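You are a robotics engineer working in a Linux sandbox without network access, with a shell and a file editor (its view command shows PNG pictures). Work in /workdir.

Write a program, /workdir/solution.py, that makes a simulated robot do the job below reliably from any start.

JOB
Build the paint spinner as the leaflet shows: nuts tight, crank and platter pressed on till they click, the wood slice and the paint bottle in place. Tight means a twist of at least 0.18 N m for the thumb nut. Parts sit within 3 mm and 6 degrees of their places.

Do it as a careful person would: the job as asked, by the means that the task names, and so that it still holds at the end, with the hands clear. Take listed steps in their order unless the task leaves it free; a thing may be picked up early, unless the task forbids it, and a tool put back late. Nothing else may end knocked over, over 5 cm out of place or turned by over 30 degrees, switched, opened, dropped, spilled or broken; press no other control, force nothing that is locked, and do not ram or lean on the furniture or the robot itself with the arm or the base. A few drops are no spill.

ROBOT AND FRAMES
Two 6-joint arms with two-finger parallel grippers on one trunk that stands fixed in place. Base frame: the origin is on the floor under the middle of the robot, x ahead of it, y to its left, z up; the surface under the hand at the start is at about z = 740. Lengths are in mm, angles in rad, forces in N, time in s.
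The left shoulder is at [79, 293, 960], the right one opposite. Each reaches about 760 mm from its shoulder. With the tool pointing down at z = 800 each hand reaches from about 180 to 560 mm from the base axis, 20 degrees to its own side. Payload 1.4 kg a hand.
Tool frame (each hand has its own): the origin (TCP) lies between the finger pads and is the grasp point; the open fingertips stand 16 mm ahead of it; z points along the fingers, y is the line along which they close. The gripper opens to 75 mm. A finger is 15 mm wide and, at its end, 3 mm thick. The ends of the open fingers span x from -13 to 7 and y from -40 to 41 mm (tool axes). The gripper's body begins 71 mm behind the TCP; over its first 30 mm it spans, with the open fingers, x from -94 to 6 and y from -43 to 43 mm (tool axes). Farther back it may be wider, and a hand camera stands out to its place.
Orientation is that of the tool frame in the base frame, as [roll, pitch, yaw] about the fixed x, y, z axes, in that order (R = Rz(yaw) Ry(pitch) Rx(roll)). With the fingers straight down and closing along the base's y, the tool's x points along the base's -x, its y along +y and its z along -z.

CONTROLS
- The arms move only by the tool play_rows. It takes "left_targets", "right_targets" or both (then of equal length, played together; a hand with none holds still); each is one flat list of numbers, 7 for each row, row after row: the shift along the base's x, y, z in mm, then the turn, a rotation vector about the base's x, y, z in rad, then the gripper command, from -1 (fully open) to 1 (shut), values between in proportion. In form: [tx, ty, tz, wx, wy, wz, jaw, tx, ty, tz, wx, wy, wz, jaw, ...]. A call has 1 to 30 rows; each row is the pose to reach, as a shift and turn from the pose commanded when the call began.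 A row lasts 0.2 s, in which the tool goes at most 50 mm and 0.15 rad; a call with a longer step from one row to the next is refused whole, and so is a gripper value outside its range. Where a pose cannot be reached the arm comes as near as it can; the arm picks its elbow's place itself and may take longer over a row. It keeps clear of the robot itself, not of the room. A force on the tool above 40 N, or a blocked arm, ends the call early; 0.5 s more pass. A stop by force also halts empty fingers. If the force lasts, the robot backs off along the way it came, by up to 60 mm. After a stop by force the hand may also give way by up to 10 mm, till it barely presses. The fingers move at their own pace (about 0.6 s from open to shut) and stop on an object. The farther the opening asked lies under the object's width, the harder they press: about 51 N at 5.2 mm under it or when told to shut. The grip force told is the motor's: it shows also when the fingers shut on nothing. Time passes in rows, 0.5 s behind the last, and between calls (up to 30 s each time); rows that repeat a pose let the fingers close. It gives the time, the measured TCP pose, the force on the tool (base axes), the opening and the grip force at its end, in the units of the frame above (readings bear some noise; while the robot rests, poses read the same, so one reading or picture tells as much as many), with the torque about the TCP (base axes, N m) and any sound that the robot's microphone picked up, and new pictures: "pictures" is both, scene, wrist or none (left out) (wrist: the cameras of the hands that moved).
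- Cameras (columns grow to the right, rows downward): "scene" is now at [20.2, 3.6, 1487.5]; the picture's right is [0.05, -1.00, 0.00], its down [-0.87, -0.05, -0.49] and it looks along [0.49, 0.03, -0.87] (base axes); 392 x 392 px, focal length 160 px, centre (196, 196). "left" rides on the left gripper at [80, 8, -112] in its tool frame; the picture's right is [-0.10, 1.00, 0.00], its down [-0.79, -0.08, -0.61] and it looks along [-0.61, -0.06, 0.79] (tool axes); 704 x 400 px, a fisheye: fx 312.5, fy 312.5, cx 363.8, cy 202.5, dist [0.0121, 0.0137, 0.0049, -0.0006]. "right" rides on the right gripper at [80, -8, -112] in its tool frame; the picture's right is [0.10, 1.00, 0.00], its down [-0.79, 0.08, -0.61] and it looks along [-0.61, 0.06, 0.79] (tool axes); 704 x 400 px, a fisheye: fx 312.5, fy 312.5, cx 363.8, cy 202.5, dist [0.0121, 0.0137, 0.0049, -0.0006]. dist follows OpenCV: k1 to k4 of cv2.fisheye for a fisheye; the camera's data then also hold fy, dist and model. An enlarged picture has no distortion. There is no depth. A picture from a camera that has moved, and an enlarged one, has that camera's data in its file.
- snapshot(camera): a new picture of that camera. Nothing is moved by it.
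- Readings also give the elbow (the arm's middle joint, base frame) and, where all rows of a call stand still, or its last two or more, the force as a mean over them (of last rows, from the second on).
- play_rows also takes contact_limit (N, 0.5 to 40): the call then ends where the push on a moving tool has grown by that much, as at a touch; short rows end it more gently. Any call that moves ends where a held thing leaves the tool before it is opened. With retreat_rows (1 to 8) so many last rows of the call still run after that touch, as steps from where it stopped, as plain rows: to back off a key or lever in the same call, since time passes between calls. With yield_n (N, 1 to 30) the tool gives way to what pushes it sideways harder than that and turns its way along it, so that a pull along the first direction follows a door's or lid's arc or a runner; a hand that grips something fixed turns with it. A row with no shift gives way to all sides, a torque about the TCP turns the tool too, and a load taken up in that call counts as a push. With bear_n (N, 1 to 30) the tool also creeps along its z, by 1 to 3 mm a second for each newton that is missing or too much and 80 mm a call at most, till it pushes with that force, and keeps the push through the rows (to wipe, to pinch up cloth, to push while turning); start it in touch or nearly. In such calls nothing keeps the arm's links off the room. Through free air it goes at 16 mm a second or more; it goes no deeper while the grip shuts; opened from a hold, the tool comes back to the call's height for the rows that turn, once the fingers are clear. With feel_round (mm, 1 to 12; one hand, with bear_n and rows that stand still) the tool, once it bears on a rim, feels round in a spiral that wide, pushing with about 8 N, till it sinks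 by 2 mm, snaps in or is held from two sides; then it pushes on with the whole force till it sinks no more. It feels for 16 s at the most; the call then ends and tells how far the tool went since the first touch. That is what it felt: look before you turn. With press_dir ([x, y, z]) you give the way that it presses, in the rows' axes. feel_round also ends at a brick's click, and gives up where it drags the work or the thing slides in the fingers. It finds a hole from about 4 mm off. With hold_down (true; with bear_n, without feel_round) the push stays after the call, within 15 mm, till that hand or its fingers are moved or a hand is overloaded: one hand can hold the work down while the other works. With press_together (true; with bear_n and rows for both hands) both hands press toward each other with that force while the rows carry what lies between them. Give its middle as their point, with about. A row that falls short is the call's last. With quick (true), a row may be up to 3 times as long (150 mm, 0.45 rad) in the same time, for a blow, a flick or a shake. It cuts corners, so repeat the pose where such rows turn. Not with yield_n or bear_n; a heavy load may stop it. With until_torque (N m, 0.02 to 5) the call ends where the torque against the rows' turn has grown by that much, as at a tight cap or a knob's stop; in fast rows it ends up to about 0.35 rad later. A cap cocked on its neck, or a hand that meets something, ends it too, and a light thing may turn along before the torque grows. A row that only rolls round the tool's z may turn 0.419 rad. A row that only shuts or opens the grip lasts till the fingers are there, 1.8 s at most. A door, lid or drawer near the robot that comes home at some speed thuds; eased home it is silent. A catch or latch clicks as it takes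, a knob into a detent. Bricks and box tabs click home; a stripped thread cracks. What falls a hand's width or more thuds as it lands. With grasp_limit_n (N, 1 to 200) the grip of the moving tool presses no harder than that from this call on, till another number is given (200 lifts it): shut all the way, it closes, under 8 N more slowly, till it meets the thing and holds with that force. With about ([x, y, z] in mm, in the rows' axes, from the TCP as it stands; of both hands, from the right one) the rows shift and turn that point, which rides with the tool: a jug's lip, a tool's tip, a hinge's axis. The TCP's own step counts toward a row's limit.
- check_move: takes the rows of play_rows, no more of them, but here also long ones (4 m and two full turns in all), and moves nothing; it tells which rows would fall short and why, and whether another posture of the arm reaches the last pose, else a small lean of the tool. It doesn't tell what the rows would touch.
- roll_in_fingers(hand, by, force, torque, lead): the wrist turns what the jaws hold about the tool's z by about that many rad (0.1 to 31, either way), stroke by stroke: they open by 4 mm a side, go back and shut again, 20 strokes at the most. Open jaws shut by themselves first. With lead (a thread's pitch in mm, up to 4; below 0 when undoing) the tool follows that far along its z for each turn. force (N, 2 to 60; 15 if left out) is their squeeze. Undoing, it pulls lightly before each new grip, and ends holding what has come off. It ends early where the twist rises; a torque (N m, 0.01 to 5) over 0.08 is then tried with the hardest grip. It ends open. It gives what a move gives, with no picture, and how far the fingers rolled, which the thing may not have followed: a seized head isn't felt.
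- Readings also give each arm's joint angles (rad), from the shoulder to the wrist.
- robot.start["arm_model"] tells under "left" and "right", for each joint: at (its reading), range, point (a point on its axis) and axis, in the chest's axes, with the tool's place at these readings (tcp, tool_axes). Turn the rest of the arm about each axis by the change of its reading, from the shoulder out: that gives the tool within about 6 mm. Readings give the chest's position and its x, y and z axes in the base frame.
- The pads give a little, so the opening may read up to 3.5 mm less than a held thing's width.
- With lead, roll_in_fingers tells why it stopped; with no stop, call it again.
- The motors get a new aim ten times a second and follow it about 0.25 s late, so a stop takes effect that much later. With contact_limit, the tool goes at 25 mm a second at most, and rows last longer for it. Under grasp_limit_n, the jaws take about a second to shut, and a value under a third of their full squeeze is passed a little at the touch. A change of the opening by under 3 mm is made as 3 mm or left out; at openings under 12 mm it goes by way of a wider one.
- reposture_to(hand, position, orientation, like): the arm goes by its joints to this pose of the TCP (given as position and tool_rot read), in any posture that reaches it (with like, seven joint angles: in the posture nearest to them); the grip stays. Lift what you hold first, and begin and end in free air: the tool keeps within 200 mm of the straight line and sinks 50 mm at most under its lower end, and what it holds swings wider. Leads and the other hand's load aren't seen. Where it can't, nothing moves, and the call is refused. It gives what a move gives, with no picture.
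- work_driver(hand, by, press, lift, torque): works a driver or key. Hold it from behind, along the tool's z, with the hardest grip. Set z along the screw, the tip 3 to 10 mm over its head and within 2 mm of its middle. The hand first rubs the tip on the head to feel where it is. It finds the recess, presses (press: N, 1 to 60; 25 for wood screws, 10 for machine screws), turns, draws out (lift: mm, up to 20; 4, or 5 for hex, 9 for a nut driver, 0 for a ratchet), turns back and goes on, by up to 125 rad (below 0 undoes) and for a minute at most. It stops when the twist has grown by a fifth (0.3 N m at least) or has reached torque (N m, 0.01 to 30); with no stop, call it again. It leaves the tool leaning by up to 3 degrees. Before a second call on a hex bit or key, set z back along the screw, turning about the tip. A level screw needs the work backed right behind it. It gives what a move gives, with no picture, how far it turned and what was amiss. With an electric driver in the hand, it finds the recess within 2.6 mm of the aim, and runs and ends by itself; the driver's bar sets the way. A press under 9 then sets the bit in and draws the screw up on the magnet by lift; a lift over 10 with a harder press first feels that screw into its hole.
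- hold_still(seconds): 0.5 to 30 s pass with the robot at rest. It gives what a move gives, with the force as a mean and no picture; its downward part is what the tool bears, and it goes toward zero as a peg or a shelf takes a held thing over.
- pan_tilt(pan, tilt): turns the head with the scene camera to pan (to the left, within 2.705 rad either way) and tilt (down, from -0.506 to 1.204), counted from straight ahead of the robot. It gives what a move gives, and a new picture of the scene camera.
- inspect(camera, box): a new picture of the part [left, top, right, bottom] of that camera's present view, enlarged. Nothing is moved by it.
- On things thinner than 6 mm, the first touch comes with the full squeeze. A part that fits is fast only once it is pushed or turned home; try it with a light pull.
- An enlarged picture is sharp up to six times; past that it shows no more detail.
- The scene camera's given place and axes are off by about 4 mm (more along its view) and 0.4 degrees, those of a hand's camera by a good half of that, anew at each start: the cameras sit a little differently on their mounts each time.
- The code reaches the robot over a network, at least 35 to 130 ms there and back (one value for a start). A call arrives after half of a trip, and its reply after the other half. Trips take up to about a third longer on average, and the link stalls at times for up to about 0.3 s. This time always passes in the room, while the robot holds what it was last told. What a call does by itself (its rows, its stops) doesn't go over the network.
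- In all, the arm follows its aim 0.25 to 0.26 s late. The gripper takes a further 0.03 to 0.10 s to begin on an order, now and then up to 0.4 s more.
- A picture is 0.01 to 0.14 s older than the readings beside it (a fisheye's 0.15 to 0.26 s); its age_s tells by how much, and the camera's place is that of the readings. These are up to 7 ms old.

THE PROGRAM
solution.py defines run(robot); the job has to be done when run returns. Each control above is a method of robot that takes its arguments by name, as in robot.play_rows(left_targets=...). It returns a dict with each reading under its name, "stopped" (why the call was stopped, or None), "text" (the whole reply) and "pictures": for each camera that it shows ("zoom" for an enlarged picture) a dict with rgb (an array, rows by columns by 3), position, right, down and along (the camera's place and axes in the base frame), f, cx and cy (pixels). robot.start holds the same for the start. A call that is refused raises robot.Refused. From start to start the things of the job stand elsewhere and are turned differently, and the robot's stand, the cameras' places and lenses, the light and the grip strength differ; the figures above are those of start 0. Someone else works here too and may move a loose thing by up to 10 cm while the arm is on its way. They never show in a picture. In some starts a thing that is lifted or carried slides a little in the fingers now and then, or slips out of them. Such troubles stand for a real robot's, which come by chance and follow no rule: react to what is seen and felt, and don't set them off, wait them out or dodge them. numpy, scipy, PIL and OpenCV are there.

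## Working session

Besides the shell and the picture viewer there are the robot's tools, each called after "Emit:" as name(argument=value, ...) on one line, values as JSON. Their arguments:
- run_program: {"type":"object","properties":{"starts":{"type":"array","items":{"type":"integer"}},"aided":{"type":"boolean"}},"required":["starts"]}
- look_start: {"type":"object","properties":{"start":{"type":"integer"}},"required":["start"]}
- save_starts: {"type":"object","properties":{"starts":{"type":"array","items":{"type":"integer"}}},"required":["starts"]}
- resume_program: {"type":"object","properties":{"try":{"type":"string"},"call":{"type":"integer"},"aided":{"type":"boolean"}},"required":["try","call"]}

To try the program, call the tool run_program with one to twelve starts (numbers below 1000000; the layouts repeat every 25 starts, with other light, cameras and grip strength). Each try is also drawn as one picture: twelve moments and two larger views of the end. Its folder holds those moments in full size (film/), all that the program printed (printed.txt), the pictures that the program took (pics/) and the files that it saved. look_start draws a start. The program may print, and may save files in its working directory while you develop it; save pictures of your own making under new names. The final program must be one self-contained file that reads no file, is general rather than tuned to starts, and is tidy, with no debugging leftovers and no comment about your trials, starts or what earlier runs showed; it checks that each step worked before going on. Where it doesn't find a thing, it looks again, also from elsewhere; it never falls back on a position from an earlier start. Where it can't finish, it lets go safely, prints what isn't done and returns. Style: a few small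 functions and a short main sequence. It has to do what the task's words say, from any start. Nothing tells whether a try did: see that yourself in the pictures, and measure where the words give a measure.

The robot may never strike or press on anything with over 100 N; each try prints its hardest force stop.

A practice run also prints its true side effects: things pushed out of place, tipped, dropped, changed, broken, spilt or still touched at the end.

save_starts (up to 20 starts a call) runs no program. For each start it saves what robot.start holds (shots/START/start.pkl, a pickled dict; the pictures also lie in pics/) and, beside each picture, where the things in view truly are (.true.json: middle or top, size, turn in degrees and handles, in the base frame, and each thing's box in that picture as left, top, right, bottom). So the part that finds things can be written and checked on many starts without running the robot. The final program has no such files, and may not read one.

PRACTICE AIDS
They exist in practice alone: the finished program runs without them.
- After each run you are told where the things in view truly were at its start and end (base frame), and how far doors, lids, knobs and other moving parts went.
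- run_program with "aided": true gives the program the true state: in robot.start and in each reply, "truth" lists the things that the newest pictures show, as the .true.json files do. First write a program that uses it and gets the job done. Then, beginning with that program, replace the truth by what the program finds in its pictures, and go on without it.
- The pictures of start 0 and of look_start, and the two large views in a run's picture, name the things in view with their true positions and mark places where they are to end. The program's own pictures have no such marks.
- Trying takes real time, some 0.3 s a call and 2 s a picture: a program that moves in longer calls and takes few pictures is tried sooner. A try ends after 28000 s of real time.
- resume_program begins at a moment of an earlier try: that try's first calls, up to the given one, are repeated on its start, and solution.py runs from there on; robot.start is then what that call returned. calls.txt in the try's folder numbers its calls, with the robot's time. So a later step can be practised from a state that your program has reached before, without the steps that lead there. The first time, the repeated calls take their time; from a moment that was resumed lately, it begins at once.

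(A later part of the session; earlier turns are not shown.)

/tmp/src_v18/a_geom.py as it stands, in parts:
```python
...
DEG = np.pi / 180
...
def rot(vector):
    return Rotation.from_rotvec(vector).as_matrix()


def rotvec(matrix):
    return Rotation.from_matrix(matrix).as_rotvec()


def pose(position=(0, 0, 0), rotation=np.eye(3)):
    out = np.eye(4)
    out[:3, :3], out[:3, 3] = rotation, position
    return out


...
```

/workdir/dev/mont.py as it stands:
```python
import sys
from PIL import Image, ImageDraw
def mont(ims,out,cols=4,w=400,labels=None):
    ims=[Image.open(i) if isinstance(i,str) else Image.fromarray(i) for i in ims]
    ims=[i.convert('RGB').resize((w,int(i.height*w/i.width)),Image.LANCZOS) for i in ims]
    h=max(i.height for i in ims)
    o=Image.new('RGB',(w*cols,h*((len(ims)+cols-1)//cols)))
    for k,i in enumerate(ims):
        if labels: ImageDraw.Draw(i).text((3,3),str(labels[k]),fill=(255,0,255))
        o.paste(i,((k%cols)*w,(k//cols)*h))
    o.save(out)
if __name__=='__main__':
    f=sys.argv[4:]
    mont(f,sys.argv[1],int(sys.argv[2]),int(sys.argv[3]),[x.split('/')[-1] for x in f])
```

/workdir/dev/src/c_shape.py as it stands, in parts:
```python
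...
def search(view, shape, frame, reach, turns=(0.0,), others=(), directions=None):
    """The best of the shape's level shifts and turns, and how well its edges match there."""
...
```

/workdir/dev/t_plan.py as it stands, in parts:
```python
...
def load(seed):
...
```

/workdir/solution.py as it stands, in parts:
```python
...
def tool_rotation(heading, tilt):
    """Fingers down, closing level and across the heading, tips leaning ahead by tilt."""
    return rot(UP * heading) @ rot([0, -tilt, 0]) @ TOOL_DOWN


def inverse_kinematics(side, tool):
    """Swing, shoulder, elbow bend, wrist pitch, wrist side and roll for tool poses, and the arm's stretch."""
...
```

```bash
cd /workdir; cut -c1-200 runs/021_start8/notes.txt | grep -v settle; echo; cut -c1-200 runs/021_start17/notes.txt | grep -v settle
```

```text
  13 start error left [13.8 -0.1 -1.7] [ 2.8  0.6 -1. ]
  13 start error right [7.1 3.6 0.8] [0.8 0.2 4.4]
  13 scene error 2 0.39 [-0.2  0.1]
  13 LANE 64.56 right -5.00 [ 747.4 -360.1]
  18   fix 18 ((128), 130) [ 6.2  0.3 -2.1] [ 1.3 -0.2  4.4]
  22   fix 22 ((102), 103) [ 6.4  0.7 -0.9] [ 1.2 -0.3  4.5]
  24 DOWN 57 asked 19.7 tip 23.5 camera 30.4 tilt 57.3 [-0.9, -0.3, 1.1] [-0.02, 0.04, 0.04]
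  25 DOWN 57 asked 15.7 tip 20.4 camera 26.8 tilt 57.5 [-1.2, -0.4, 0.6] [-0.04, 0.02, 0.0]
  26 DOWN 57 asked 11.7 tip 11.9 camera 19.4 tilt 57.1 [0.1, 0.0, 0.5] [-0.02, 0.03, 0.02]
  27 DOWN 57 asked 7.7 tip 9.5 camera 17.0 tilt 57.1 [-2.6, 1.1, 0.5] [-0.04, 0.05, 0.02]
  28 DOWN 57 asked 3.7 tip 5.9 camera 13.4 tilt 57.1 [-2.4, -0.2, 0.5] [-0.02, 0.04, 0.01]
  29 DOWN 57 asked -0.3 tip 6.2 camera 12.9 tilt 57.4 [-5.2, 1.2, 3.2] [0.02, 0.4, 0.05]
  30 DOWN 57 asked -4.3 tip 5.8 camera 12.9 tilt 57.3 [-5.0, 0.4, 5.8] [0.06, 0.67, 0.09]
  31 DOWN 57 asked -8.3 tip 5.7 camera 12.8 tilt 57.3 [-4.4, -0.4, 6.1] [0.06, 0.88, 0.06]
  33   NO FIX 33
  34 AT 57 tip 5.7 camera 12.8 tilt 57.3
  38   fix 38 ((119), 130) [ 5.9  0.1 -1.9] [1.2 0.  4.5]
  45   fix 45 ((50), 50) [ 6.4  2.  -1.8] [ 1.2 -0.6  4.5]
  47 DOWN 62 asked 32.2 tip 33.9 camera 28.5 tilt 62.1 [0.9, 0.3, 0.6] [0.01, 0.0, -0.04]
  48 DOWN 62 asked 28.2 tip 29.5 camera 24.9 tilt 61.8 [-3.2, 1.1, 1.4] [0.03, 0.0, -0.03]
  49 DOWN 62 asked 24.2 tip 30.0 camera 23.4 tilt 62.6 [-1.7, 0.4, 1.3] [0.03, 0.05, -0.03]
  50 DOWN 62 asked 20.2 tip 24.6 camera 19.0 tilt 62.2 [-2.5, -0.2, 1.6] [0.01, 0.03, -0.05]
  51 DOWN 62 asked 16.2 tip 19.7 camera 14.3 tilt 62.1 [-2.5, 0.0, 0.8] [-0.01, 0.0, 0.0]
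  52 DOWN 62 asked 12.2 tip 20.1 camera 14.2 tilt 62.3 [-4.6, 1.5, 2.6] [0.04, 0.21, -0.04]
  53 DOWN 62 asked 8.2 tip 20.5 camera 13.9 tilt 62.6 [-4.3, 0.8, 4.2] [0.0, 0.53, -0.05]
  55   NO FIX 55
  56 AT 62 tip 20.5 camera 13.9 tilt 62.6
  60   fix 60 ((52), 63) [ 5.9  3.2 -0.9] [ 1.4 -0.   4.6]
  64   fix 64 ((13), 13) [ 4.2  3.4 -2.1] [ 0.7 -0.   4.5]
  66 DOWN 67 asked 44.5 tip 47.5 camera 29.3 tilt 67.1 [-2.8, 0.4, 0.6] [0.02, 0.01, 0.0]
  67 DOWN 67 asked 40.5 tip 45.7 camera 26.6 tilt 67.5 [-0.5, -0.1, 0.9] [0.04, -0.01, 0.0]
  68 DOWN 67 asked 36.5 tip 44.2 camera 24.8 tilt 67.6 [-0.9, 0.3, 1.9] [0.02, 0.06, 0.01]
  69 DOWN 67 asked 32.5 tip 37.8 camera 18.8 tilt 67.4 [-0.6, 0.1, 0.0] [0.03, 0.03, 0.02]
  70 DOWN 67 asked 28.5 tip 35.0 camera 16.3 tilt 67.3 [-2.6, 0.4, 2.6] [0.04, 0.41, 0.0]
  71 DOWN 67 asked 24.5 tip 34.8 camera 15.8 tilt 67.4 [-3.5, 0.2, 3.8] [0.03, 0.49, 0.0]
  72 DOWN 67 asked 20.5 tip 35.3 camera 15.9 tilt 67.6 [-5.7, 1.4, 4.9] [0.09, 0.58, -0.08]
  74   NO FIX 74
  75 AT 67 tip 35.3 camera 15.9 tilt 67.6
  79   fix 79 ((20), 20) [ 4.5  4.1 -1.5] [ 1.1 -0.4  4.6]
  83   NO FIX 83
  85 DOWN 72 asked 56.5 tip 59.0 camera 27.8 tilt 72.3 [-1.7, -0.3, -0.4] [0.0, 0.04, -0.02]
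  86 DOWN 72 asked 52.5 tip 55.8 camera 24.6 tilt 72.3 [-1.6, 0.9, 0.9] [-0.01, 0.08, -0.02]
  87 DOWN 72 asked 48.5 tip 50.7 camera 20.0 tilt 72.0 [-2.1, 0.0, 1.5] [0.01, 0.02, -0.03]
  88 DOWN 72 asked 44.5 tip 48.8 camera 17.9 tilt 72.1 [-2.5, 1.3, 1.9] [-0.05, 0.05, -0.04]
  89 DOWN 72 asked 40.5 tip 50.2 camera 17.8 tilt 72.7 [-2.4, 0.0, 3.0] [0.03, 0.07, 0.01]
  90 DOWN 72 asked 36.5 tip 49.8 camera 17.4 tilt 72.7 [-4.5, 0.5, 6.0] [0.07, 0.85, -0.08]
  92   NO FIX 92
  93 AT 72 tip 49.8 camera 17.4 tilt 72.7
  95 OUT 700 487.92 485.83 [-0.096, 1.216, 0.0, 0.932, -0.014, 1.56, 0.0] [-3.7, 0.4, 0.3]
  96 OUT 706 493.92 492.23 [-0.094, 1.255, 0.0, 0.852, 0.023, 1.56, 0.0] [-2.8, 0.4, -0.5]
  97 OUT 712 499.92 497.74 [-0.094, 1.292, 0.0, 0.777, 0.061, 1.56, 0.0] [-4.2, 0.6, 0.3]
  98 OUT 718 505.92 503.85 [-0.094, 1.34, 0.0, 0.679, 0.108, 1.56, 0.0] [-5.0, 1.1, 0.5]
  99 OUT 724 511.92 510.16 [-0.093, 1.407, 0.0, 0.545, 0.176, 1.56, 0.0] [-4.8, 0.2, 1.5]
 100 OUT 730 517.92 515.50 [-0.093, 1.51, 0.0, 0.351, 0.278, 1.56, 0.0] [-3.2, -0.4, -0.4]
 101   TEXT right hand out of reach, approached as far as the arm can: row 1 (row 1: the arm is stretched; short by 9.0 mm and 0.0 rad)
 101 OUT 736 523.92 515.50 [-0.093, 1.51, 0.0, 0.351, 0.278, 1.56, 0.0] [-2.2, 0.7, 1.1]
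 115 survey 18 [550.5 105.6] -95.73

  13 start error left [18.5  2.5 -1.8] [4.1 0.6 2.5]
  13 start error right [ 4.3 -3.1  1.3] [0.9 1.6 0.2]
  13 scene error 2 -4.86 [ 0.1 -0. ]
  13 LANE 55.70 left 20.00 [708.4 536. ]
  17   fix 17 ((77), 77) [18.   1.3 -6.2] [5.  0.  2.9]
  21   fix 21 ((71), 71) [19.2 -0.5 -4.4] [5.  0.2 3. ]
  23 DOWN 57 asked 19.7 tip 21.9 camera 31.5 tilt 57.3 [0.2, -0.8, 1.2] [-0.04, 0.0, -0.03]
  24 DOWN 57 asked 15.7 tip 17.5 camera 27.9 tilt 57.0 [-1.7, 0.4, 1.4] [-0.01, 0.0, 0.0]
  25 DOWN 57 asked 11.7 tip 13.7 camera 23.9 tilt 57.0 [-2.7, -1.9, 2.0] [-0.05, 0.01, 0.0]
  26 DOWN 57 asked 7.7 tip 9.5 camera 19.7 tilt 57.0 [-1.8, -1.5, 1.6] [-0.03, 0.0, 0.0]
  27 DOWN 57 asked 3.7 tip 6.5 camera 16.7 tilt 57.0 [-1.9, -2.1, 0.6] [-0.03, 0.04, -0.02]
  28 DOWN 57 asked -0.3 tip 5.4 camera 14.7 tilt 57.4 [-2.5, -2.0, 2.6] [-0.08, 0.25, 0.07]
  29 DOWN 57 asked -4.3 tip 5.0 camera 14.3 tilt 57.4 [-4.2, -2.2, 3.7] [-0.17, 0.49, 0.03]
  30 DOWN 57 asked -8.3 tip 4.5 camera 14.1 tilt 57.3 [-4.4, -1.7, 5.5] [-0.29, 0.73, 0.07]
  32   NO FIX 32
  33 AT 57 tip 4.5 camera 14.1 tilt 57.3
  37   fix 37 ((75), 75) [20.1 -2.8 -5.2] [5.2 0.8 2.9]
  42   fix 42 ((38), 39) [18.9 -3.8 -5.8] [4.5 1.1 3.2]
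  44 DOWN 62 asked 32.2 tip 35.0 camera 31.7 tilt 62.2 [-3.1, -0.8, 1.7] [0.0, -0.02, -0.01]
  45 DOWN 62 asked 28.2 tip 32.9 camera 29.1 tilt 62.4 [-1.5, -0.2, 1.0] [-0.01, 0.01, 0.03]
  46 DOWN 62 asked 24.2 tip 26.9 camera 23.9 tilt 62.1 [-1.1, -1.0, 0.9] [-0.03, 0.01, 0.01]
  47 DOWN 62 asked 20.2 tip 21.2 camera 18.5 tilt 62.0 [-0.5, 0.3, 0.3] [0.0, 0.07, -0.01]
  48 DOWN 62 asked 16.2 tip 18.8 camera 15.8 tilt 62.1 [-1.0, -0.5, 1.2] [-0.03, 0.04, 0.0]
  49 DOWN 62 asked 12.2 tip 18.6 camera 15.3 tilt 62.2 [-3.8, -1.3, 2.9] [-0.07, 0.26, 0.05]
  50 DOWN 62 asked 8.2 tip 18.3 camera 14.8 tilt 62.3 [-3.6, -1.9, 4.2] [-0.18, 0.54, 0.05]
  51 DOWN 62 asked 4.2 tip 18.7 camera 14.8 tilt 62.5 [-5.0, -1.7, 5.8] [-0.29, 0.75, 0.06]
  53   NO FIX 53
  54 AT 62 tip 18.7 camera 14.8 tilt 62.5
  58   fix 58 ((53), 53) [20.  -3.3 -5.1] [5.1 1.  3. ]
  62   fix 62 ((13), 13) [18.5 -3.1 -6.4] [4.3 1.1 3.2]
  64 DOWN 67 asked 44.5 tip 45.3 camera 29.7 tilt 67.0 [-2.6, -0.2, 1.5] [-0.02, 0.03, -0.01]
  65 DOWN 67 asked 40.5 tip 41.4 camera 25.8 tilt 67.0 [-2.3, -2.1, 0.2] [-0.04, -0.01, 0.03]
  66 DOWN 67 asked 36.5 tip 37.4 camera 22.1 tilt 66.9 [-2.9, -0.8, 1.2] [-0.01, -0.02, 0.02]
  67 DOWN 67 asked 32.5 tip 34.7 camera 18.8 tilt 67.1 [-1.5, -0.9, 0.0] [0.0, 0.0, -0.03]
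  68 DOWN 67 asked 28.5 tip 33.2 camera 16.8 tilt 67.3 [-1.8, -0.8, 1.2] [-0.03, 0.04, 0.0]
  69 DOWN 67 asked 24.5 tip 32.9 camera 16.2 tilt 67.4 [-4.3, -1.0, 3.2] [-0.15, 0.35, -0.02]
  70 DOWN 67 asked 20.5 tip 32.8 camera 15.8 tilt 67.5 [-4.1, -2.3, 5.4] [-0.28, 0.74, -0.02]
  72   NO FIX 72
  73 AT 67 tip 32.9 camera 15.9 tilt 67.5
  77   fix 77 ((25), 25) [21.4 -2.9 -6.3] [5.  1.1 3. ]
  81   NO FIX 81
  83 DOWN 72 asked 56.5 tip 56.5 camera 28.1 tilt 71.9 [-2.6, -0.2, 1.2] [-0.03, 0.01, 0.01]
  84 DOWN 72 asked 52.5 tip 53.8 camera 24.7 tilt 72.2 [-1.7, -1.4, 1.1] [0.01, 0.04, 0.01]
  85 DOWN 72 asked 48.5 tip 49.2 camera 20.4 tilt 72.1 [-1.9, -1.5, 0.8] [-0.01, 0.07, -0.01]
  86 DOWN 72 asked 44.5 tip 46.8 camera 17.7 tilt 72.2 [-1.5, 0.2, 1.2] [-0.01, 0.03, 0.0]
  87 DOWN 72 asked 40.5 tip 46.7 camera 17.2 tilt 72.4 [-3.3, -0.3, 2.3] [-0.11, 0.32, -0.01]
  88 DOWN 72 asked 36.5 tip 47.6 camera 16.8 tilt 72.9 [-5.0, -0.9, 4.6] [-0.28, 0.7, 0.03]
  90   NO FIX 90
  91 AT 72 tip 47.7 camera 16.9 tilt 72.9
  93 OUT 700 473.11 472.99 [-0.368, 1.143, 0.0, 1.065, -0.072, 1.55, -0.012] [-3.5, -0.8, 1.7]
  94 OUT 706 479.11 478.87 [-0.368, 1.168, 0.0, 1.009, -0.047, 1.55, -0.012] [-4.2, -0.5, 0.2]
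  95 OUT 712 485.10 484.59 [-0.368, 1.199, 0.0, 0.946, -0.012, 1.55, -0.012] [-4.0, -1.5, 0.3]
  96 OUT 718 491.10 490.36 [-0.368, 1.234, 0.0, 0.876, 0.021, 1.55, -0.01] [-3.6, -1.6, 0.4]
  97 OUT 724 497.10 496.08 [-0.368, 1.271, 0.0, 0.801, 0.061, 1.55, -0.01] [-4.9, -2.0, 0.3]
  98 OUT 730 503.10 502.45 [-0.367, 1.321, 0.0, 0.702, 0.112, 1.55, -0.01] [-6.7, -2.2, 0.3]
  99 OUT 736 509.10 508.82 [-0.367, 1.374, 0.0, 0.581, 0.169, 1.55, -0.01] [-7.6, -3.3, 1.0]
 100   TEXT stopped in row 3 (left hand): the force on the tool passed its limit at 40 N (the readings are from after the stop); the commanded pose is now the measured one
 114 survey 18 [594.4 -88.4] -89.97
```

```bash
cd /workdir; cat > /tmp/sag.py <<'E'
import re,glob,numpy as np
np.set_printoptions(precision=1,suppress=True,linewidth=170)
for d in sorted(glob.glob('runs/018*')+glob.glob('runs/020*')):
    side=None; S={'left':[],'right':[]}; kind=None; runs=[]; last=-9
    for l in open(d+'/notes.txt'):
        m=re.match(r'\s*\d+ (CARRY|WORK) (.*) (left|right)',l)
        if m: kind,side=m[2],m[3]
        m=re.match(r'\s*(\d+)\s+settle (.*)',l)
        if m and kind!='base':
            v=np.array(re.findall(r'-?\d+\.\d*',m[2]),float)
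            if len(v)==12: S[side].append(v)
    for s,v in S.items():
        if len(v)>5:
            v=np.array(v); print(d[-3:],s[0],len(v),'sag med',np.median(v[:,6:],0),'p90',np.percentile(np.abs(v[:,6:]),90,0),'miss p80',np.percentile(np.abs(v[:,:3]),80,0))
E
python3 /tmp/sag.py
```

```text
100 l 68 sag med [ 1.4 -1.1  2.7 -0.1 -0.4  0. ] p90 [1.7 1.5 4.2 0.3 0.4 0.1] miss p80 [1.6 1.3 2.8]
100 r 83 sag med [ 1.1  0.9  1.3  0.1 -0.3  0. ] p90 [1.8 1.2 3.5 0.2 0.5 0.1] miss p80 [1.6 1.3 2.3]
103 l 89 sag med [ 0.1 -0.6  1.3 -0.2 -0.2  0. ] p90 [1.  1.4 2.5 0.2 0.3 0.2] miss p80 [1.7 1.3 2.6]
103 r 94 sag med [ 1.5  1.2  1.8  0.1 -0.1  0.2] p90 [1.9 1.7 3.3 0.3 0.5 0.3] miss p80 [1.8 1.4 2.2]
106 l 96 sag med [ 0.4 -0.2  1.  -0.1 -0.2  0. ] p90 [1.1 0.6 2.5 0.2 0.4 0.1] miss p80 [1.8 1.3 2. ]
106 r 60 sag med [ 0.7  0.   1.4  0.  -0.2  0. ] p90 [1.1 0.7 2.4 0.2 0.3 0.2] miss p80 [1.6 1.2 2.1]
107 l 69 sag med [ 1.2 -0.4  1.7 -0.1 -0.3  0. ] p90 [1.5 1.  2.  0.2 0.4 0.1] miss p80 [1.7 1.4 1.6]
107 r 48 sag med [ 1.1  0.6  2.3  0.  -0.3  0. ] p90 [1.7 1.  2.9 0.3 0.4 0.1] miss p80 [2.1 1.1 2.2]
109 l 88 sag med [ 1.2 -0.6  1.3 -0.1 -0.2  0. ] p90 [1.7 1.1 2.7 0.2 0.4 0.1] miss p80 [2.3 1.6 3.4]
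109 r 57 sag med [ 1.2  0.1  1.7  0.1 -0.2 -0.1] p90 [1.5 0.9 3.9 0.2 0.4 0.1] miss p80 [2.2 1.8 2.2]
110 l 87 sag med [ 0.6 -1.1  1.3 -0.2 -0.2  0. ] p90 [1.2 1.6 2.3 0.4 0.4 0.1] miss p80 [1.5 1.6 1.7]
110 r 74 sag med [-0.2  0.8  1.4  0.  -0.2 -0.1] p90 [1.6 1.4 2.  0.1 0.3 0.2] miss p80 [1.5 1.1 2.2]
112 l 112 sag med [ 0.8 -0.7  2.1 -0.1 -0.2  0. ] p90 [2.6 0.9 2.5 0.2 0.3 0.4] miss p80 [1.5 0.8 2.2]
112 r 67 sag med [ 0.8  0.6  1.4  0.1 -0.3  0. ] p90 [1.3 0.7 2.3 0.3 0.5 0.1] miss p80 [1.9 0.8 2. ]
115 l 128 sag med [ 1.   0.2  0.9 -0.1 -0.2  0. ] p90 [1.4 0.7 1.7 0.2 0.4 0.2] miss p80 [1.7 1.2 1.6]
115 r 44 sag med [ 1.7  1.2  1.4  0.5 -0.2  0.2] p90 [3.7 1.7 2.5 0.6 0.6 0.3] miss p80 [1.5 1.4 2.5]
126 l 82 sag med [ 1.6 -0.8  1.2 -0.2 -0.3  0. ] p90 [2.2 1.5 2.7 0.4 0.4 0.1] miss p80 [2.4 1.7 1.7]
126 r 60 sag med [-0.8  1.2  2.4  0.  -0.1  0. ] p90 [2.1 2.6 3.2 0.2 0.2 0.2] miss p80 [2.3 1.5 2.6]
127 l 148 sag med [ 1.3  0.1  2.   0.  -0.2  0. ] p90 [2.  0.9 2.8 0.1 0.4 0.2] miss p80 [1.8 1.5 1.8]
127 r 43 sag med [ 3.8  1.5  0.7  0.1 -0.2  0.2] p90 [4.4 2.7 1.3 0.2 0.3 0.3] miss p80 [2.6 1.7 2.3]
129 l 63 sag med [ 0.5  0.   1.7  0.  -0.2  0. ] p90 [0.9 0.4 2.2 0.1 0.3 0. ] miss p80 [2.  1.1 2.1]
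129 r 86 sag med [ 0.4  0.3  1.3  0.  -0.2 -0.1] p90 [2.  1.  2.2 0.2 0.3 0.3] miss p80 [1.8 1.4 2.3]
130 l 100 sag med [ 1.5 -0.6  2.1  0.  -0.3  0. ] p90 [2.1 1.5 3.2 0.2 0.4 0.1] miss p80 [1.6 1.1 2. ]
130 r 51 sag med [0.1 0.1 0.  0.2 0.  0. ] p90 [16.  20.  20.   1.6  6.7 20.3] miss p80 [  4.4 135.6  59.8]
133 l 14 sag med [ 0.9 -0.2  0.6  0.  -0.2  0. ] p90 [1.2 0.3 0.7 0.  0.2 0. ] miss p80 [2.4 0.9 2.5]
136 l 68 sag med [ 0.8  0.   1.8 -0.1 -0.1  0. ] p90 [1.2 0.5 2.7 0.3 0.2 0.1] miss p80 [2.  1.2 2. ]
136 r 74 sag med [ 0.9  0.6  1.8  0.1 -0.3  0. ] p90 [2.5 1.4 2.4 0.3 0.3 0.1] miss p80 [1.6 1.1 2.2]
139 l 160 sag med [ 1.1  0.   0.2 -0.1 -0.2  0. ] p90 [ 3.8  4.2 15.7  1.1  0.6  0.1] miss p80 [2.6 2.6 2.9]
139 r 53 sag med [ 1.   0.6  0.9  0.1 -0.1 -0.2] p90 [1.5 1.7 3.3 0.2 0.2 0.2] miss p80 [1.8 1.7 2.1]
142 l 56 sag med [ 1.  -0.9  0.3 -0.1 -0.2  0. ] p90 [1.8 1.3 8.  0.3 0.3 0.1] miss p80 [2.7 1.4 3.3]
147 l 17 sag med [ 1.7  0.1  1.6  0.  -0.4  0. ] p90 [2.  0.2 1.9 0.1 0.4 0. ] miss p80 [2.7 2.1 2.7]
147 r 148 sag med [ 1.   0.2  1.7  0.  -0.2  0. ] p90 [1.5 0.9 2.7 0.2 0.5 0.5] miss p80 [2.1 1.3 2.5]
149 l 71 sag med [ 1.4 -0.6  2.1 -0.2 -0.3  0. ] p90 [2.1 1.1 2.5 0.3 0.5 0.1] miss p80 [1.9 1.1 1.9]
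149 r 132 sag med [ 1.6  0.5  4.2 -3.7  3.2  0.3] p90 [20.  13.1 20.   8.6  6.3 12.7] miss p80 [11.1  3.3  5.7]
```

```bash
cd /workdir; cat > /tmp/oor2.py <<'E'
exec(open('dev/lib.py').read())
import re
for run,side,a,b in (('runs/020_start130','right',1000,1075),('runs/020_start149','right',455,650)):
    L=pickle.load(open(run+'/log.pkl','rb'))[0]
    rd=lambda r: pose(r[side+'_position'],Rotation.from_euler('xyz',r[side+'_tool_rot']).as_matrix())
    A=rd(L[0][2]); Bm=A.copy()
    for i,e in enumerate(L):
        if e[0]=='play_rows' and side+'_targets' in e[1] and 'refused' not in e[2]:
            t=np.reshape(e[1][side+'_targets'],(-1,7)); r=e[2]; ks=[k for k in r if 'out of reach' in k]; k=len(t)
            if ks: k=int(re.search(r'row (\d+)',r[ks[0]])[1])
            A=pose(A[:3,3]+t[k-1,:3],rot(t[k-1,3:6])@A[:3,:3])
            if r['stopped']: A=rd(r)
            if a<=i<=b and (ks or i%5==0): print(i,len(t),k,t[k-1,:3].round(0),'aim-read',(A-rd(r))[:3,3].round(1),(rotvec(A[:3,:3]@rd(r)[:3,:3].T)/DEG).round(1),str(r[ks[0]])[-60:] if ks else '')
E
python3 /tmp/oor2.py | cut -c1-170
```

```text
1006 17 9 [  7. 213. -83.] aim-read [-1.3  6.2 -4.2] [-0.3 -0.1  0.3]  would meet the robot's body; short by 7.0 mm and 0.017 rad)
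1010 3 1 [-0. -4. -5.] aim-read [-1.4  2.7 -9.6] [-1.  -0.   0.6]  would meet the robot's body; short by 6.0 mm and 0.017 rad)
1015 14 14 [ -6. -65.  28.] aim-read [-1.3  3.5 -8.9] [-1.2 -0.4  0.6] 
1018 12 9 [  7.  56. -39.] aim-read [ -2.5  12.5 -16.6] [-0.6 -0.1  0.7] rm would meet the robot's body; short by 8.0 mm and 0.0 rad)
1022 3 1 [-8. -4. -7.] aim-read [ -9.9   8.9 -23.8] [-1.2  0.9  0.9] would meet the robot's body; short by 11.0 mm and 0.017 rad)
1025 17 17 [ -6. -77.  43.] aim-read [ -7.5   6.3 -20.8] [-2.1  0.2  1. ] 
1030 3 3 [0. 0. 0.] aim-read [ -8.9   6.9 -21.8] [-1.2  1.   0.9] 
1032 16 3 [ -2. -84.  47.] aim-read [ -8.  -15.   -9.1] [-0.9  1.1  1.2]  end (1 is at the shoulder); short by 22.0 mm and 0.017 rad)
1044 12 1 [4. 4. 7.] aim-read [-5.2 -9.9 -2.1] [0.4 1.5 7.7] s end (1 is at the shoulder); short by 8.0 mm and 0.105 rad)
1045 11 11 [   3.  223. -131.] aim-read [-5.2 -9.6 -1.6] [0.7 2.  6.7] 
1050 14 14 [  7. -63.  33.] aim-read [-4.1 -6.8 -3.3] [1.7 1.9 6.9] 
1055 14 14 [  4.  67. -30.] aim-read [-5.5 -6.8 -3.3] [1.8 1.8 6.7] 
1065 14 14 [ -1.  66. -32.] aim-read [-5.9 -6.8 -3.4] [1.7 2.  6.6] 
1070 9 9 [   3. -125.  105.] aim-read [ -3.8 -11.8   2.3] [1.1 0.7 7.2] 
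1071 16 5 [  -2. -125.   57.] aim-read [ -2.2 -28.8   8.1] [2.3 2.  7.1]  end (1 is at the shoulder); short by 20.0 mm and 0.017 rad)
460 3 3 [ -4.  -4. -20.] aim-read [-0.9 -1.5 -0.5] [-0.6  0.  -0.1] 
465 3 3 [-8. -6. -1.] aim-read [-6.5 -5.1 12.7] [-1.8  1.6  0.3] 
466 3 2 [ 1.  0. -6.] aim-read [-5.9 -5.3  5.9] [-2.1  2.1  0.1] its end (1 is at the shoulder); short by 5.0 mm and 0.0 rad)
480 3 3 [-0.  1.  0.] aim-read [-2.7 -2.8 13.8] [-1.6  2.  -0.3] 
481 2 1 [-0. -1. -8.] aim-read [-3.1 -3.4  5.7] [-1.9  2.7 -0.3] s end (1 is at the shoulder); short by 7.0 mm and 0.017 rad)
485 4 4 [ 2.  1. -7.] aim-read [-7.  -5.9 -7.1] [-2.6  4.2  0.2] 
490 5 5 [-5. -3. 30.] aim-read [-7.5 -5.4  8.9] [-2.6  3.2 -0.1] 
495 5 5 [  9.   5. -24.] aim-read [-4.7 -9.  -2.9] [-3.   4.  -0.2] 
498 3 1 [3. 2. 1.] aim-read [-6.5 -9.5 -1.6] [-4.1  5.2 -0.1] its end (1 is at the shoulder); short by 5.0 mm and 0.0 rad)
503 3 1 [3. 2. 2.] aim-read [ 3.5  0.2 11.1] [-1.9  3.3 -0.1] its end (1 is at the shoulder); short by 6.0 mm and 0.0 rad)
505 3 3 [-0. -0. -2.] aim-read [ 8.5  5.1 12.3] [-1.3  2.3 -0.1] 
515 5 5 [-5. -4. 23.] aim-read [ 6.1  4.7 12.9] [-1.8  2.6 -0. ] 
520 13 13 [-7. -8. 10.] aim-read [10.7  8.5  6.2] [-0.4  1.5  0.1] 
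530 2 2 [-0.  0. -0.] aim-read [ 2.9 -0.1  8.8] [-3.   3.6  0.2] 
535 2 2 [-1.  1. -0.] aim-read [ 3.1 -0.9  6.9] [-3.   4.4 -0.6] 
542 4 3 [2. 3. 1.] aim-read [4.4 1.8 5.5] [-3.6  4.9  0.1] its end (1 is at the shoulder); short by 6.0 mm and 0.0 rad)
550 9 9 [ -1.  -0. -30.] aim-read [ 3.1  3.4 -1.6] [-3.9  5.5  0.3] 
555 3 3 [2. 2. 6.] aim-read [1.7 3.  1.3] [-3.8  5.7  0.2] 
565 3 3 [ 6.  4. 13.] aim-read [18.4 14.  10.9] [-0.3  1.   0.2] 
570 2 2 [ 1. -3. -1.] aim-read [17.4 11.9  2.5] [-1.1  1.9  0.1] 
585 3 3 [-4. -0.  9.] aim-read [ 6.1  7.1 15. ] [-2.2  3.8  0.5] 
590 5 5 [-0.  1. 23.] aim-read [ 3.6  4.  17.3] [-3.   4.2  0.1] 
595 5 5 [ -1.  -1. -16.] aim-read [ 2.3  2.9 -5.2] [-3.7  5.2 -0.7] 
605 4 4 [2. 2. 1.] aim-read [ 4.7  2.6 10.1] [-3.8  5.  -0. ] 
606 3 2 [-3. -3. -4.] aim-read [ 7.2  5.1 14.2] [-3.1  4.6  0.1] s end (1 is at the shoulder); short by 4.0 mm and 0.017 rad)
610 4 4 [3. 4. 3.] aim-read [ 4.1  2.5 15.9] [-3.7  5.3  0.2] 
618 5 3 [ 1. -0. -8.] aim-read [ 5.9  4.8 11.3] [-3.7  5.8  0.3] its end (1 is at the shoulder); short by 4.0 mm and 0.0 rad)
625 4 4 [2. 1. 4.] aim-read [ 2.4  1.8 13.5] [-4.7  6.4  0.3] 
630 9 9 [  5.   3. -27.] aim-read [-0.4  0.8  4.2] [-5.2  8.2  0.3] 
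639 19 2 [-6. -2. 39.] aim-read [ 4.7  6.9 28.4] [-3.6  5.3 -0. ] ts end (1 is at the shoulder); short by 11.0 mm and 0.0 rad)
644 18 1 [-7. 28.  5.] aim-read [-2.6 30.2 30.2] [-4.5  8.3  6.1]  end (1 is at the shoulder); short by 27.0 mm and 0.105 rad)
645 13 2 [ 10.  13. -41.] aim-read [-8.1 26.8 16.8] [-7.  10.7  6.6] its end (1 is at the shoulder); short by 9.0 mm and 0.0 rad)
```

```bash
cd /workdir; awk '$1>=270 && $1<=400' runs/020_start130/notes.txt | grep -v -E "fix|see base" | cut -c1-130
```

```text
 272   grasp [-0.6 -1.2  0.5] [ 1.8 -2.7 -1.2] 0.43 15.90
 272  hover [-1.9  1.6 19.5] [-1.4 -2.3  2. ]
 273   settle [-0.9 -0.1 -1.1] [0.  0.  0.1] [ 2.2 -0.2  2.7] [ 0.  -0.4  0.1]
 276   grasp [ 0.4 -0.3 -0.3] [ 0.5  0.3 -0.2] 0.46 15.90
 276  hover [-0.7  0.7  8. ] [-0.5  0.3 -0. ]
 277   sink [ 1.1  1.7 19.3] [2.3, -3.9, 6.0]
 278   peck [ 1.5 -0.4 25.5] [1.3, -1.0, -1.9]
 279   sink [-0.2  1.4 19.4] [0.0, -0.9, 5.9]
 280   peck [ 1.9 -1.3 27.5] [-0.6, -0.6, -1.2]
 281   sink [-1.  -0.5 10.6] [-2.1, 2.2, -0.2]
 282   sink [-0.2 -0.6  7.1] [0.0, -0.4, 3.7]
 283   sink [-0.1 -0.7  7. ] [0.0, -1.0, 4.7]
 285   circled [ 0.2 -0.5  7.5] [1.9, -2.6, 3.1]
 290   grasp [-0.  -0.1  0.4] [0.  0.3 0.1] 0.47 15.70
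 290  hover [ 3.1 -0.3 24.4] [0.4 0.2 0.9]
 291   settle [-0.6 -0.  -4. ] [ 0.1  0.2 -0.1] [ 2.2 -0.2  2.7] [ 0.  -0.4  0.1]
 292   settle [ 0.1 -0.2  1. ] [-0.1  0.1  0.2] [ 2.1 -0.2  1.9] [ 0.  -0.4  0. ]
 295   grasp [ 0.2  0.  -0.3] [-0.   0.1 -0.2] 0.44 15.70
 295  hover [-0.8 -0.   6.2] [ 0.1  0.2 -0.2]
 296   sink [ 0.7  0.3 19.3] [-0.3, 0.5, 5.1]
 297   peck [ 1.4 -1.1 27.2] [-1.6, 0.7, -2.1]
 298   sink [ 0.3  0.2 19.2] [1.7, -3.7, 6.9]
 299   peck [-0.1  0.6 25.7] [0.8, -0.3, -1.4]
 300   sink [-1.1  0.7 19.1] [0.0, 0.3, 5.1]
 301   sink [-1.1  0.7 19. ] [0.2, -0.2, 6.2]
 303   circled [ 1.5 -1.6 19.7] [3.2, -3.0, 3.0]
 308   grasp [ 0.2  0.1 -0.1] [-0.1  0.2 -0.3] 0.48 15.70
 308  hover [-1.   0.6 22.8] [0.5 0.3 0.7]
 309   settle [-0.1 -1.   1.7] [-0.2 -0.1  0.1] [ 2.1 -0.2  1.9] [ 0.  -0.4  0. ]
 312   grasp [0.1 0.2 0.1] [-0.2  0.2 -0.7] 0.46 15.70
 312  hover [-1.3 -0.2  5.3] [0.2 0.3 0.2]
 313   sink [ 0.2  0.9 19.3] [0.9, -1.5, 5.5]
 314   peck [ 1.9 -0.3 27.4] [0.9, -0.5, -0.5]
 315   sink [ 0.5  0.  19.4] [-1.1, 0.3, 4.0]
 316   peck [ 1.4 -1.4 24.8] [1.2, -1.0, -1.1]
 317   sink [ 0.5 -1.2 19.6] [0.4, -2.4, 6.4]
 318   sink [ 0.7 -1.  19.4] [1.9, -2.3, 6.8]
 320   circled [ 1.4 -2.4 19.7] [-0.7, 1.0, 2.7]
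 325   grasp [ 0.3  0.3 -0.4] [-0.4  0.  -0.6] 0.45 15.70
 325  hover [-2.1 -0.1 20.2] [0.1 0.3 0.9]
 326   settle [-0.8 -1.1 -0.2] [-0.   0.   0.1] [ 2.1 -0.2  1.9] [ 0.  -0.4  0. ]
 327   settle [-0.9  0.6  1.4] [ 0.1  0.2 -0.2] [ 1.9 -0.4  1.9] [ 0.  -0.4  0.1]
 330   grasp [ 0.4  0.1 -0.4] [-0.2  0.3 -0.4] 0.46 15.70
 330  hover [-0.9  1.5  5.8] [0.4 0.2 0.3]
 331   settle [-0.7  0.1  1.4] [0.  0.2 0. ] [ 1.9 -0.4  1.9] [ 0.  -0.4  0.1]
 334   grasp [-0.1  0.2  0.1] [-0.2  0.1 -0.6] 0.47 15.70
 334  hover [-0.3  1.3  5.3] [0.5 0.2 0.7]
 335   sink [-0.4 -0.6 11.1] [0.1, 0.0, 1.3]
 336   sink [ 0.4 -0.2  8. ] [-0.5, -1.1, 4.7]
 337   sink [ 0.3 -0.3  8. ] [0.9, -0.5, 6.5]
 339   circled [0.9 0.1 8.7] [1.7, -1.6, 4.5]
 344   grasp [-0.2  0.3  2.7] [-0.6  0.1 -1. ] 0.45 15.70
 344  hover [ 1.3 -1.5 18.1] [0.5 0.1 1.7]
 345   settle [ 0.5 -0.2  0.9] [-0.1 -0.  -0.1] [ 1.9 -0.4  1.9] [ 0.  -0.4  0.1]
 348   grasp [ 0.2  0.1 -0.3] [-0.2 -0.1  0. ] 0.48 15.70
 348  hover [-0.6 -0.9  6.5] [ 0.1  0.  -0.3]
 349   sink [ 0.  -0.  10.9] [-0.7, -0.6, 0.0]
 350   sink [ 0.  -0.1  8.4] [0.4, -2.5, 5.9]
 351   sink [-0.1 -0.3  8.2] [0.2, -1.3, 5.6]
 353   circled [-0.2 -1.3  9.4] [3.2, -4.1, 2.9]
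 358   grasp [-0.  -0.1 -0. ] [ 0.1  0.  -0.1] 0.46 15.70
 358  hover [-1.  -1.9 17.8] [-0.5  0.2  0.5]
 359   settle [-1.4 -0.7 -0.2] [-0.1 -0.1 -0.2] [ 1.9 -0.4  1.9] [ 0.  -0.4  0.1]
 360   settle [ 0.7 -0.8  2.1] [-0.3 -0.3  0.2] [ 1.6 -0.6  1.9] [-0.  -0.4  0. ]
 363   grasp [ 0.3  0.1 -0.3] [-0.2  0.   0. ] 0.48 15.70
 363  hover [-2.4 -0.3  5.6] [-0.1  0.3 -0.2]
 364   settle [-1.3  0.2 -1.4] [0.1 0.2 0.2] [ 1.6 -0.6  1.9] [-0.  -0.4  0. ]
 365   settle [ 1.6 -1.1  3. ] [-0.2 -0.2 -0. ] [ 1.4 -0.5  1.6] [ 0.  -0.3  0.1]
 366   settle [-0.9  0.2  0.4] [-0.1 -0.1 -0.1] [ 1.7 -0.8  2.2] [-0.  -0.4  0.1]
 369   grasp [ 0.1  0.1 -0.1] [-0.1  0.1  0.2] 0.46 15.70
 369  hover [-0.1  0.9  6.8] [-0.   0.1  0. ]
 370   sink [ 0.3  0.  10.2] [-0.5, 0.2, 0.5]
 371   sink [0.6 0.1 8.5] [2.5, -2.5, 6.2]
 373   circled [ 0.4 -1.   9.3] [3.4, -3.6, 2.9]
 374 SETBACK the small gear does not go onto its seat
 374 RETRY 2
 379   grasp [ 0.1 -0.  -0. ] [ 0.  -0.   0.2] 0.49 15.70
 380   settle [-0.4  0.4 -0.8] [ 0.1  0.2 -0. ] [ 1.7 -0.8  2.2] [-0.  -0.4  0.1]
 386   see small gear [-0.2 -0.5 -0.2] -17.57 ev0.67 0.75
 398 survey 13 [420.6  61. ] -92.75
 398 CARRY small gear left 10.00 True [398.1 299.2] [423.3  12.4] 1.98
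```

```bash
cd /workdir; for d in runs/01[5-9]* runs/020*; do n=$(grep -c "SETBACK.*left the tool" $d/notes.txt); python3 - $d <<'E'
import re,sys,numpy as np
d=sys.argv[1]; out=[]; kind=None; ncar=0
for l in open(d+'/notes.txt'):
    m=re.match(r'\s*\d+ CARRY (.*) (left|right)',l)
    if m: kind=m[1]; ncar+=1
    if 'SETBACK' in l and 'left the tool' in l: out.append(f'DROP {kind}@{l.split()[0]}')
    m=re.match(r'\s*(\d+)\s+grasp \[(.*?)\] \[(.*?)\] (\S+)',l)
    if m:
        v=np.array(re.findall(r'-?\d+\.\d*',m[2]),float); r=np.array(re.findall(r'-?\d+\.\d*',m[3]),float)
        if np.linalg.norm(v)>2.5 or float(m[4])<.52: 
            s=f'{kind.split()[-1]}:{np.linalg.norm(v):.0f}mm/{np.linalg.norm(r):.0f}d/{m[4]}@{m[1]}'
            if not out or not out[-1].startswith(kind.split()[-1]): out.append(s)
print(d[5:],ncar,*out)
E
done | cut -c1-330
```

```text
015_start1 3
015_start13 13
015_start20 17 nut:8mm/2d/0.68@513
015_start5 3
016_start20 4 nut:4mm/3d/0.82@262
017_start20 9
018_start100 18
018_start103 23 DROP medium gear@313 cover:0mm/0d/0.50@568
018_start106 21
018_start107 15
018_start109 13
018_start110 21 cover:0mm/0d/0.45@381
018_start112 24 cover:0mm/0d/0.45@32 crank:2mm/0d/0.51@1022
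018_start115 20 gear:4mm/4d/0.77@261 guard:4mm/2d/0.54@877
019_start14 8 cover:3mm/3d/0.65@35 DROP large gear@132
019_start17 6
019_start2 5 DROP cover@32
019_start8 7
020_start126 15 sleeve:5mm/0d/0.78@357
020_start127 20
020_start129 21
020_start130 22 gear:1mm/3d/0.43@272
020_start133 5
020_start136 18
020_start139 23 DROP base@60 sleeve:3mm/0d/0.85@388 DROP crank@793 bottle:0mm/1d/0.47@1042 DROP paint bottle@1197
020_start142 13 gear:0mm/0d/0.43@240
020_start147 24 bottle:3mm/1d/0.72@1078
020_start149 20 cover:3mm/0d/0.80@32
```

```bash
cd /workdir; ls runs/020_start130/film; python3 - <<'E'
exec(open('dev/lib.py').read())
fs=sorted(glob.glob('runs/020_start130/film/*'))
ims=[cv2.imread(f)[...,::-1] for f in (fs[9],fs[10],fs[-2],fs[-1])]
print([i.shape for i in ims])
mont(ims,'/tmp/o.png',2,640,[f.split('/')[-1] for f in (fs[9],fs[10],fs[-2],fs[-1])])
E
grep -n "check_move" dev/exp*.py | head
```

```text
00_0s.png
01_68s.png
02_118s.png
03_250s.png
04_389s.png
05_595s.png
06_786s.png
07_956s.png
08_1178s.png
09_1613s.png
10_1761s.png
11_2028s.png
[(400, 640, 3), (400, 640, 3), (400, 640, 3), (400, 640, 3)]
dev/exp5.py:17:                r = robot.check_move(left_targets=np.ravel(rows).tolist())
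```

View /tmp/o.png

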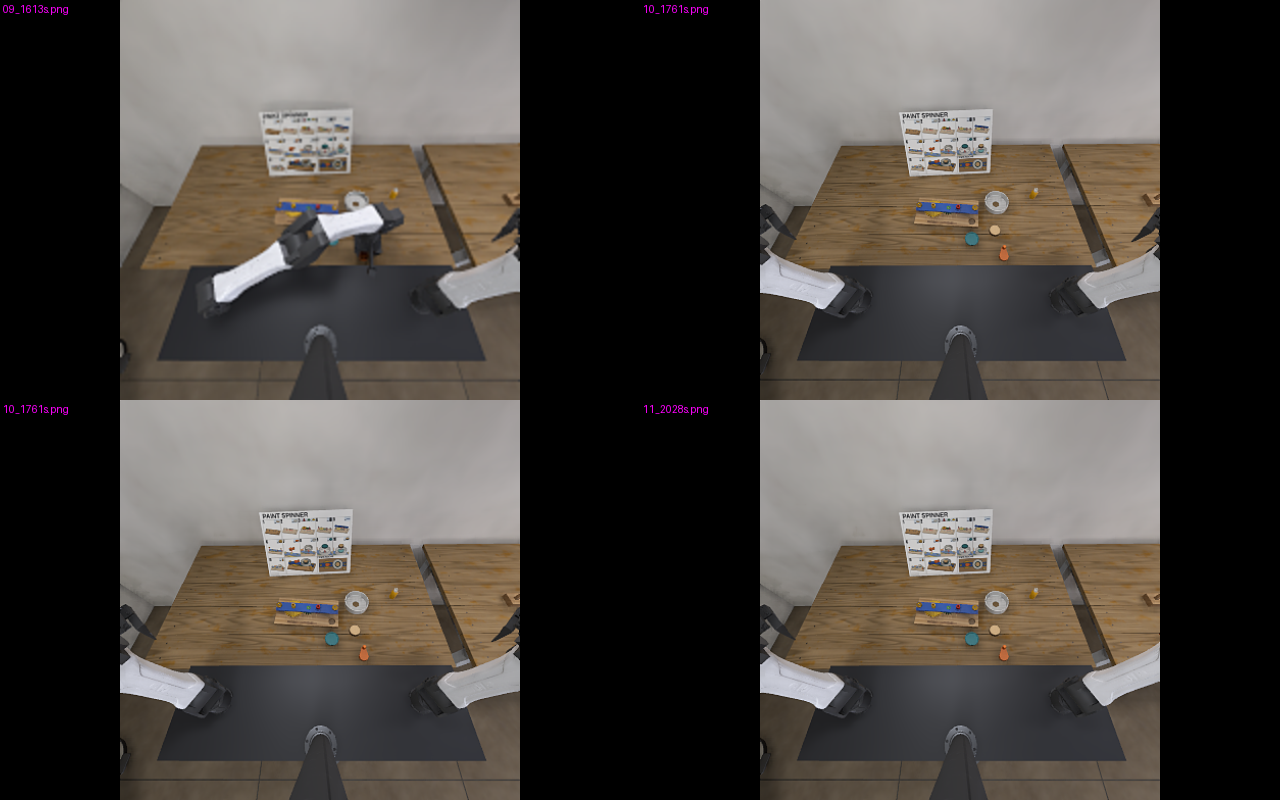

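```bash
cd /workdir; cat dev/exp5.py | head -40; cat > dev/exp8.py <<'E'


def run(robot):
    import pickle, time
    rng = np.random.default_rng(int(robot.start["left_position"][0] * 10))
    here = pose(robot.start["left_position"], Rotation.from_euler("xyz", robot.start["left_tool_rot"]).as_matrix())
    # the right arm goes aside first
    for _ in range(2): robot.play_rows(right_targets=np.ravel([[0, -20 * k, 0, 0, 0, 0, -1] for k in range(1, 9)]).tolist())
    out, t = [], time.time()
    while time.time() - t < 200:
        p = np.array([rng.uniform(190, 300), rng.uniform(-170, 560), rng.choice([757, 765, 790, 850])])
        sw = np.arctan2(p[1] - 300, p[0] - 60)
        T = pose(p, tool_rotation(sw + rng.uniform(-1.9, 1.9), rng.choice([-32, -22, -12, 0, 0, 10, 20, 30]) * DEG))
        j, s = inverse_kinematics("left", T)
        if s > 505 or j[3] > 1.48 or abs(j[5]) > 1.9: continue
        rows = [[*(F[:3, 3] - here[:3, 3]), *rotvec(F[:3, :3] @ here[:3, :3].T), -1] for F in (T,)]
        try: r = robot.check_move(left_targets=np.ravel(rows).tolist())
        except robot.Refused as e: r = {"text": "refused " + str(e)}
        out.append((T, r["text"]))
    pickle.dump(out, open("chk.pkl", "wb")); print(len(out)); print(out[0][1][:300])
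E
cat dev/src/*.py dev/exp8.py > solution.py
```

```text
def run(robot):
    import pickle
    bench = Bench(robot)
    for a in bench.arms.values(): bench.park(a)
    arm = bench.arms["left"]
    arm.move(pose((400, 300, 900), tool_rotation(0, 0)))
    out = []
    for z in (757, 830):
      for swing in (-80, -55, -30, 0, 30, 60):
        for roll in (-1.8, -0.9, 0, 0.9, 1.8):
            s = swing * DEG
            P = [pose((60 + r * np.cos(s), 300 + r * np.sin(s), z), tool_rotation(s + roll, 0)) for r in np.arange(330, 99, -10)]
            mid = pose((60 + 330 * np.cos(s / 2), 300 + 330 * np.sin(s / 2), 850), tool_rotation((s + roll) / 2, 0))
            rows = [[*(p[:3, 3] - arm.aim[:3, 3]), *rotvec(p[:3, :3] @ arm.aim[:3, :3].T), 0] for p in [mid] + P]
            try:
                r = robot.check_move(left_targets=np.ravel(rows).tolist())
                out.append((z, swing, roll, r["text"]))
            except robot.Refused as e:
                out.append((z, swing, roll, "REF" + str(e)))
    pickle.dump(out, open("near.pkl", "wb"))
```

Emit:
run_program(starts=[1,2])

```text
start 1: the program ran to its end; ended at 115 s after 1764 calls; force stops 0; side effects: none; picture: runs/022_start1/film.png
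truly, at the start (base frame, mm): spinner base middle [470.0, 40.0, 770.0], turned -90.0 degrees; thick washer middle [581.0, 229.0, 744.0], turned 62.0 degrees; large gear middle [536.0, 327.0, 759.0], turned -133.0 degrees; thick washer middle [277.0, 42.0, 744.0], turned 75.0 degrees; medium gear middle [422.0, 333.0, 750.0], turned -171.0 degrees; thick washer middle [279.0, 236.0, 744.0], turned -171.0 degrees; small gear middle [267.0, 107.0, 759.0], turned -79.0 degrees; spacer sleeve middle [343.0, 278.0, 751.0], turned 26.0 degrees; spacer sleeve middle [626.0, 78.0, 751.0], turned 5.0 degrees; gear cover middle [363.0, 70.0, 746.0], turned 90.0 degrees; splash guard middle [535.0, -233.0, 757.0], turned -59.0 degrees; bare wood slice middle [326.0, -120.0, 748.0], turned 169.0 degrees; paint dropper bottle middle [412.0, -372.0, 779.0], turned 141.0 degrees; thumb nut middle [284.0, -251.0, 746.0], turned -150.0 degrees; thumb nut middle [497.0, -452.0, 746.0], turned 84.0 degrees; crank middle [278.0, -437.0, 759.0], turned 95.0 degrees
truly, at the end (base frame, mm): spinner base middle [470.0, 40.0, 770.0], turned -90.0 degrees; thick washer middle [581.0, 229.0, 744.0], turned 62.0 degrees; large gear middle [536.0, 327.0, 759.0], turned -133.0 degrees; thick washer middle [277.0, 42.0, 744.0], turned 75.0 degrees; medium gear middle [422.0, 333.0, 750.0], turned -171.0 degrees; thick washer middle [279.0, 236.0, 744.0], turned -171.0 degrees; small gear middle [267.0, 107.0, 759.0], turned -79.0 degrees; spacer sleeve middle [343.0, 278.0, 751.0], turned 26.0 degrees; spacer sleeve middle [626.0, 78.0, 751.0], turned 5.0 degrees; gear cover middle [363.0, 70.0, 746.0], turned 90.0 degrees; splash guard middle [535.0, -233.0, 757.0], turned -59.0 degrees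; bare wood slice middle [326.0, -120.0, 748.0], turned 169.0 degrees; paint dropper bottle middle [412.0, -372.0, 779.0], turned 141.0 degrees; thumb nut middle [284.0, -251.0, 746.0], turned -150.0 degrees; thumb nut middle [497.0, -452.0, 746.0], turned 84.0 degrees; crank middle [278.0, -437.0, 759.0], turned 95.0 degrees
1762
every row is in reach

start 2: the program ran to its end; ended at 181 s after 1535 calls; force stops 0; side effects: none; picture: runs/022_start2/film.png
truly, at the start (base frame, mm): spinner base middle [496.0, 71.0, 770.0], turned -95.0 degrees; thick washer middle [298.0, 183.0, 744.0], turned 76.0 degrees; large gear middle [514.0, 357.0, 759.0], turned -27.0 degrees; thick washer middle [336.0, 525.0, 744.0], turned -70.0 degrees; medium gear middle [395.0, 319.0, 750.0], turned 24.0 degrees; thick washer middle [342.0, 408.0, 744.0], turned -120.0 degrees; small gear middle [543.0, 501.0, 759.0], turned 90.0 degrees; spacer sleeve middle [604.0, 170.0, 751.0], turned 49.0 degrees; spacer sleeve middle [632.0, 374.0, 751.0], turned -107.0 degrees; gear cover middle [365.0, 111.0, 746.0], turned -96.0 degrees; splash guard middle [602.0, -204.0, 757.0], turned 99.0 degrees; bare wood slice middle [373.0, -246.0, 748.0], turned 162.0 degrees; paint dropper bottle middle [483.0, -193.0, 779.0], turned -174.0 degrees; thumb nut middle [334.0, -69.0, 746.0], turned -32.0 degrees; thumb nut middle [472.0, -145.0, 746.0], turned -64.0 degrees; crank middle [614.0, -357.0, 759.0], turned 84.0 degrees
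truly, at the end (base frame, mm): spinner base middle [496.0, 71.0, 770.0], turned -95.0 degrees; thick washer middle [298.0, 183.0, 744.0], turned 76.0 degrees; large gear middle [514.0, 357.0, 759.0], turned -27.0 degrees; thick washer middle [336.0, 525.0, 744.0], turned -70.0 degrees; medium gear middle [395.0, 319.0, 750.0], turned 24.0 degrees; thick washer middle [342.0, 408.0, 744.0], turned -120.0 degrees; small gear middle [543.0, 501.0, 759.0], turned 90.0 degrees; spacer sleeve middle [604.0, 170.0, 751.0], turned 49.0 degrees; spacer sleeve middle [632.0, 374.0, 751.0], turned -107.0 degrees; gear cover middle [365.0, 111.0, 746.0], turned -96.0 degrees; splash guard middle [602.0, -204.0, 757.0], turned 99.0 degrees; bare wood slice middle [373.0, -246.0, 748.0], turned 162.0 degrees; paint dropper bottle middle [483.0, -193.0, 779.0], turned -174.0 degrees; thumb nut middle [334.0, -69.0, 746.0], turned -32.0 degrees; thumb nut middle [472.0, -145.0, 746.0], turned -64.0 degrees; crank middle [614.0, -357.0, 759.0], turned 84.0 degrees
1533
every row is in reach
```

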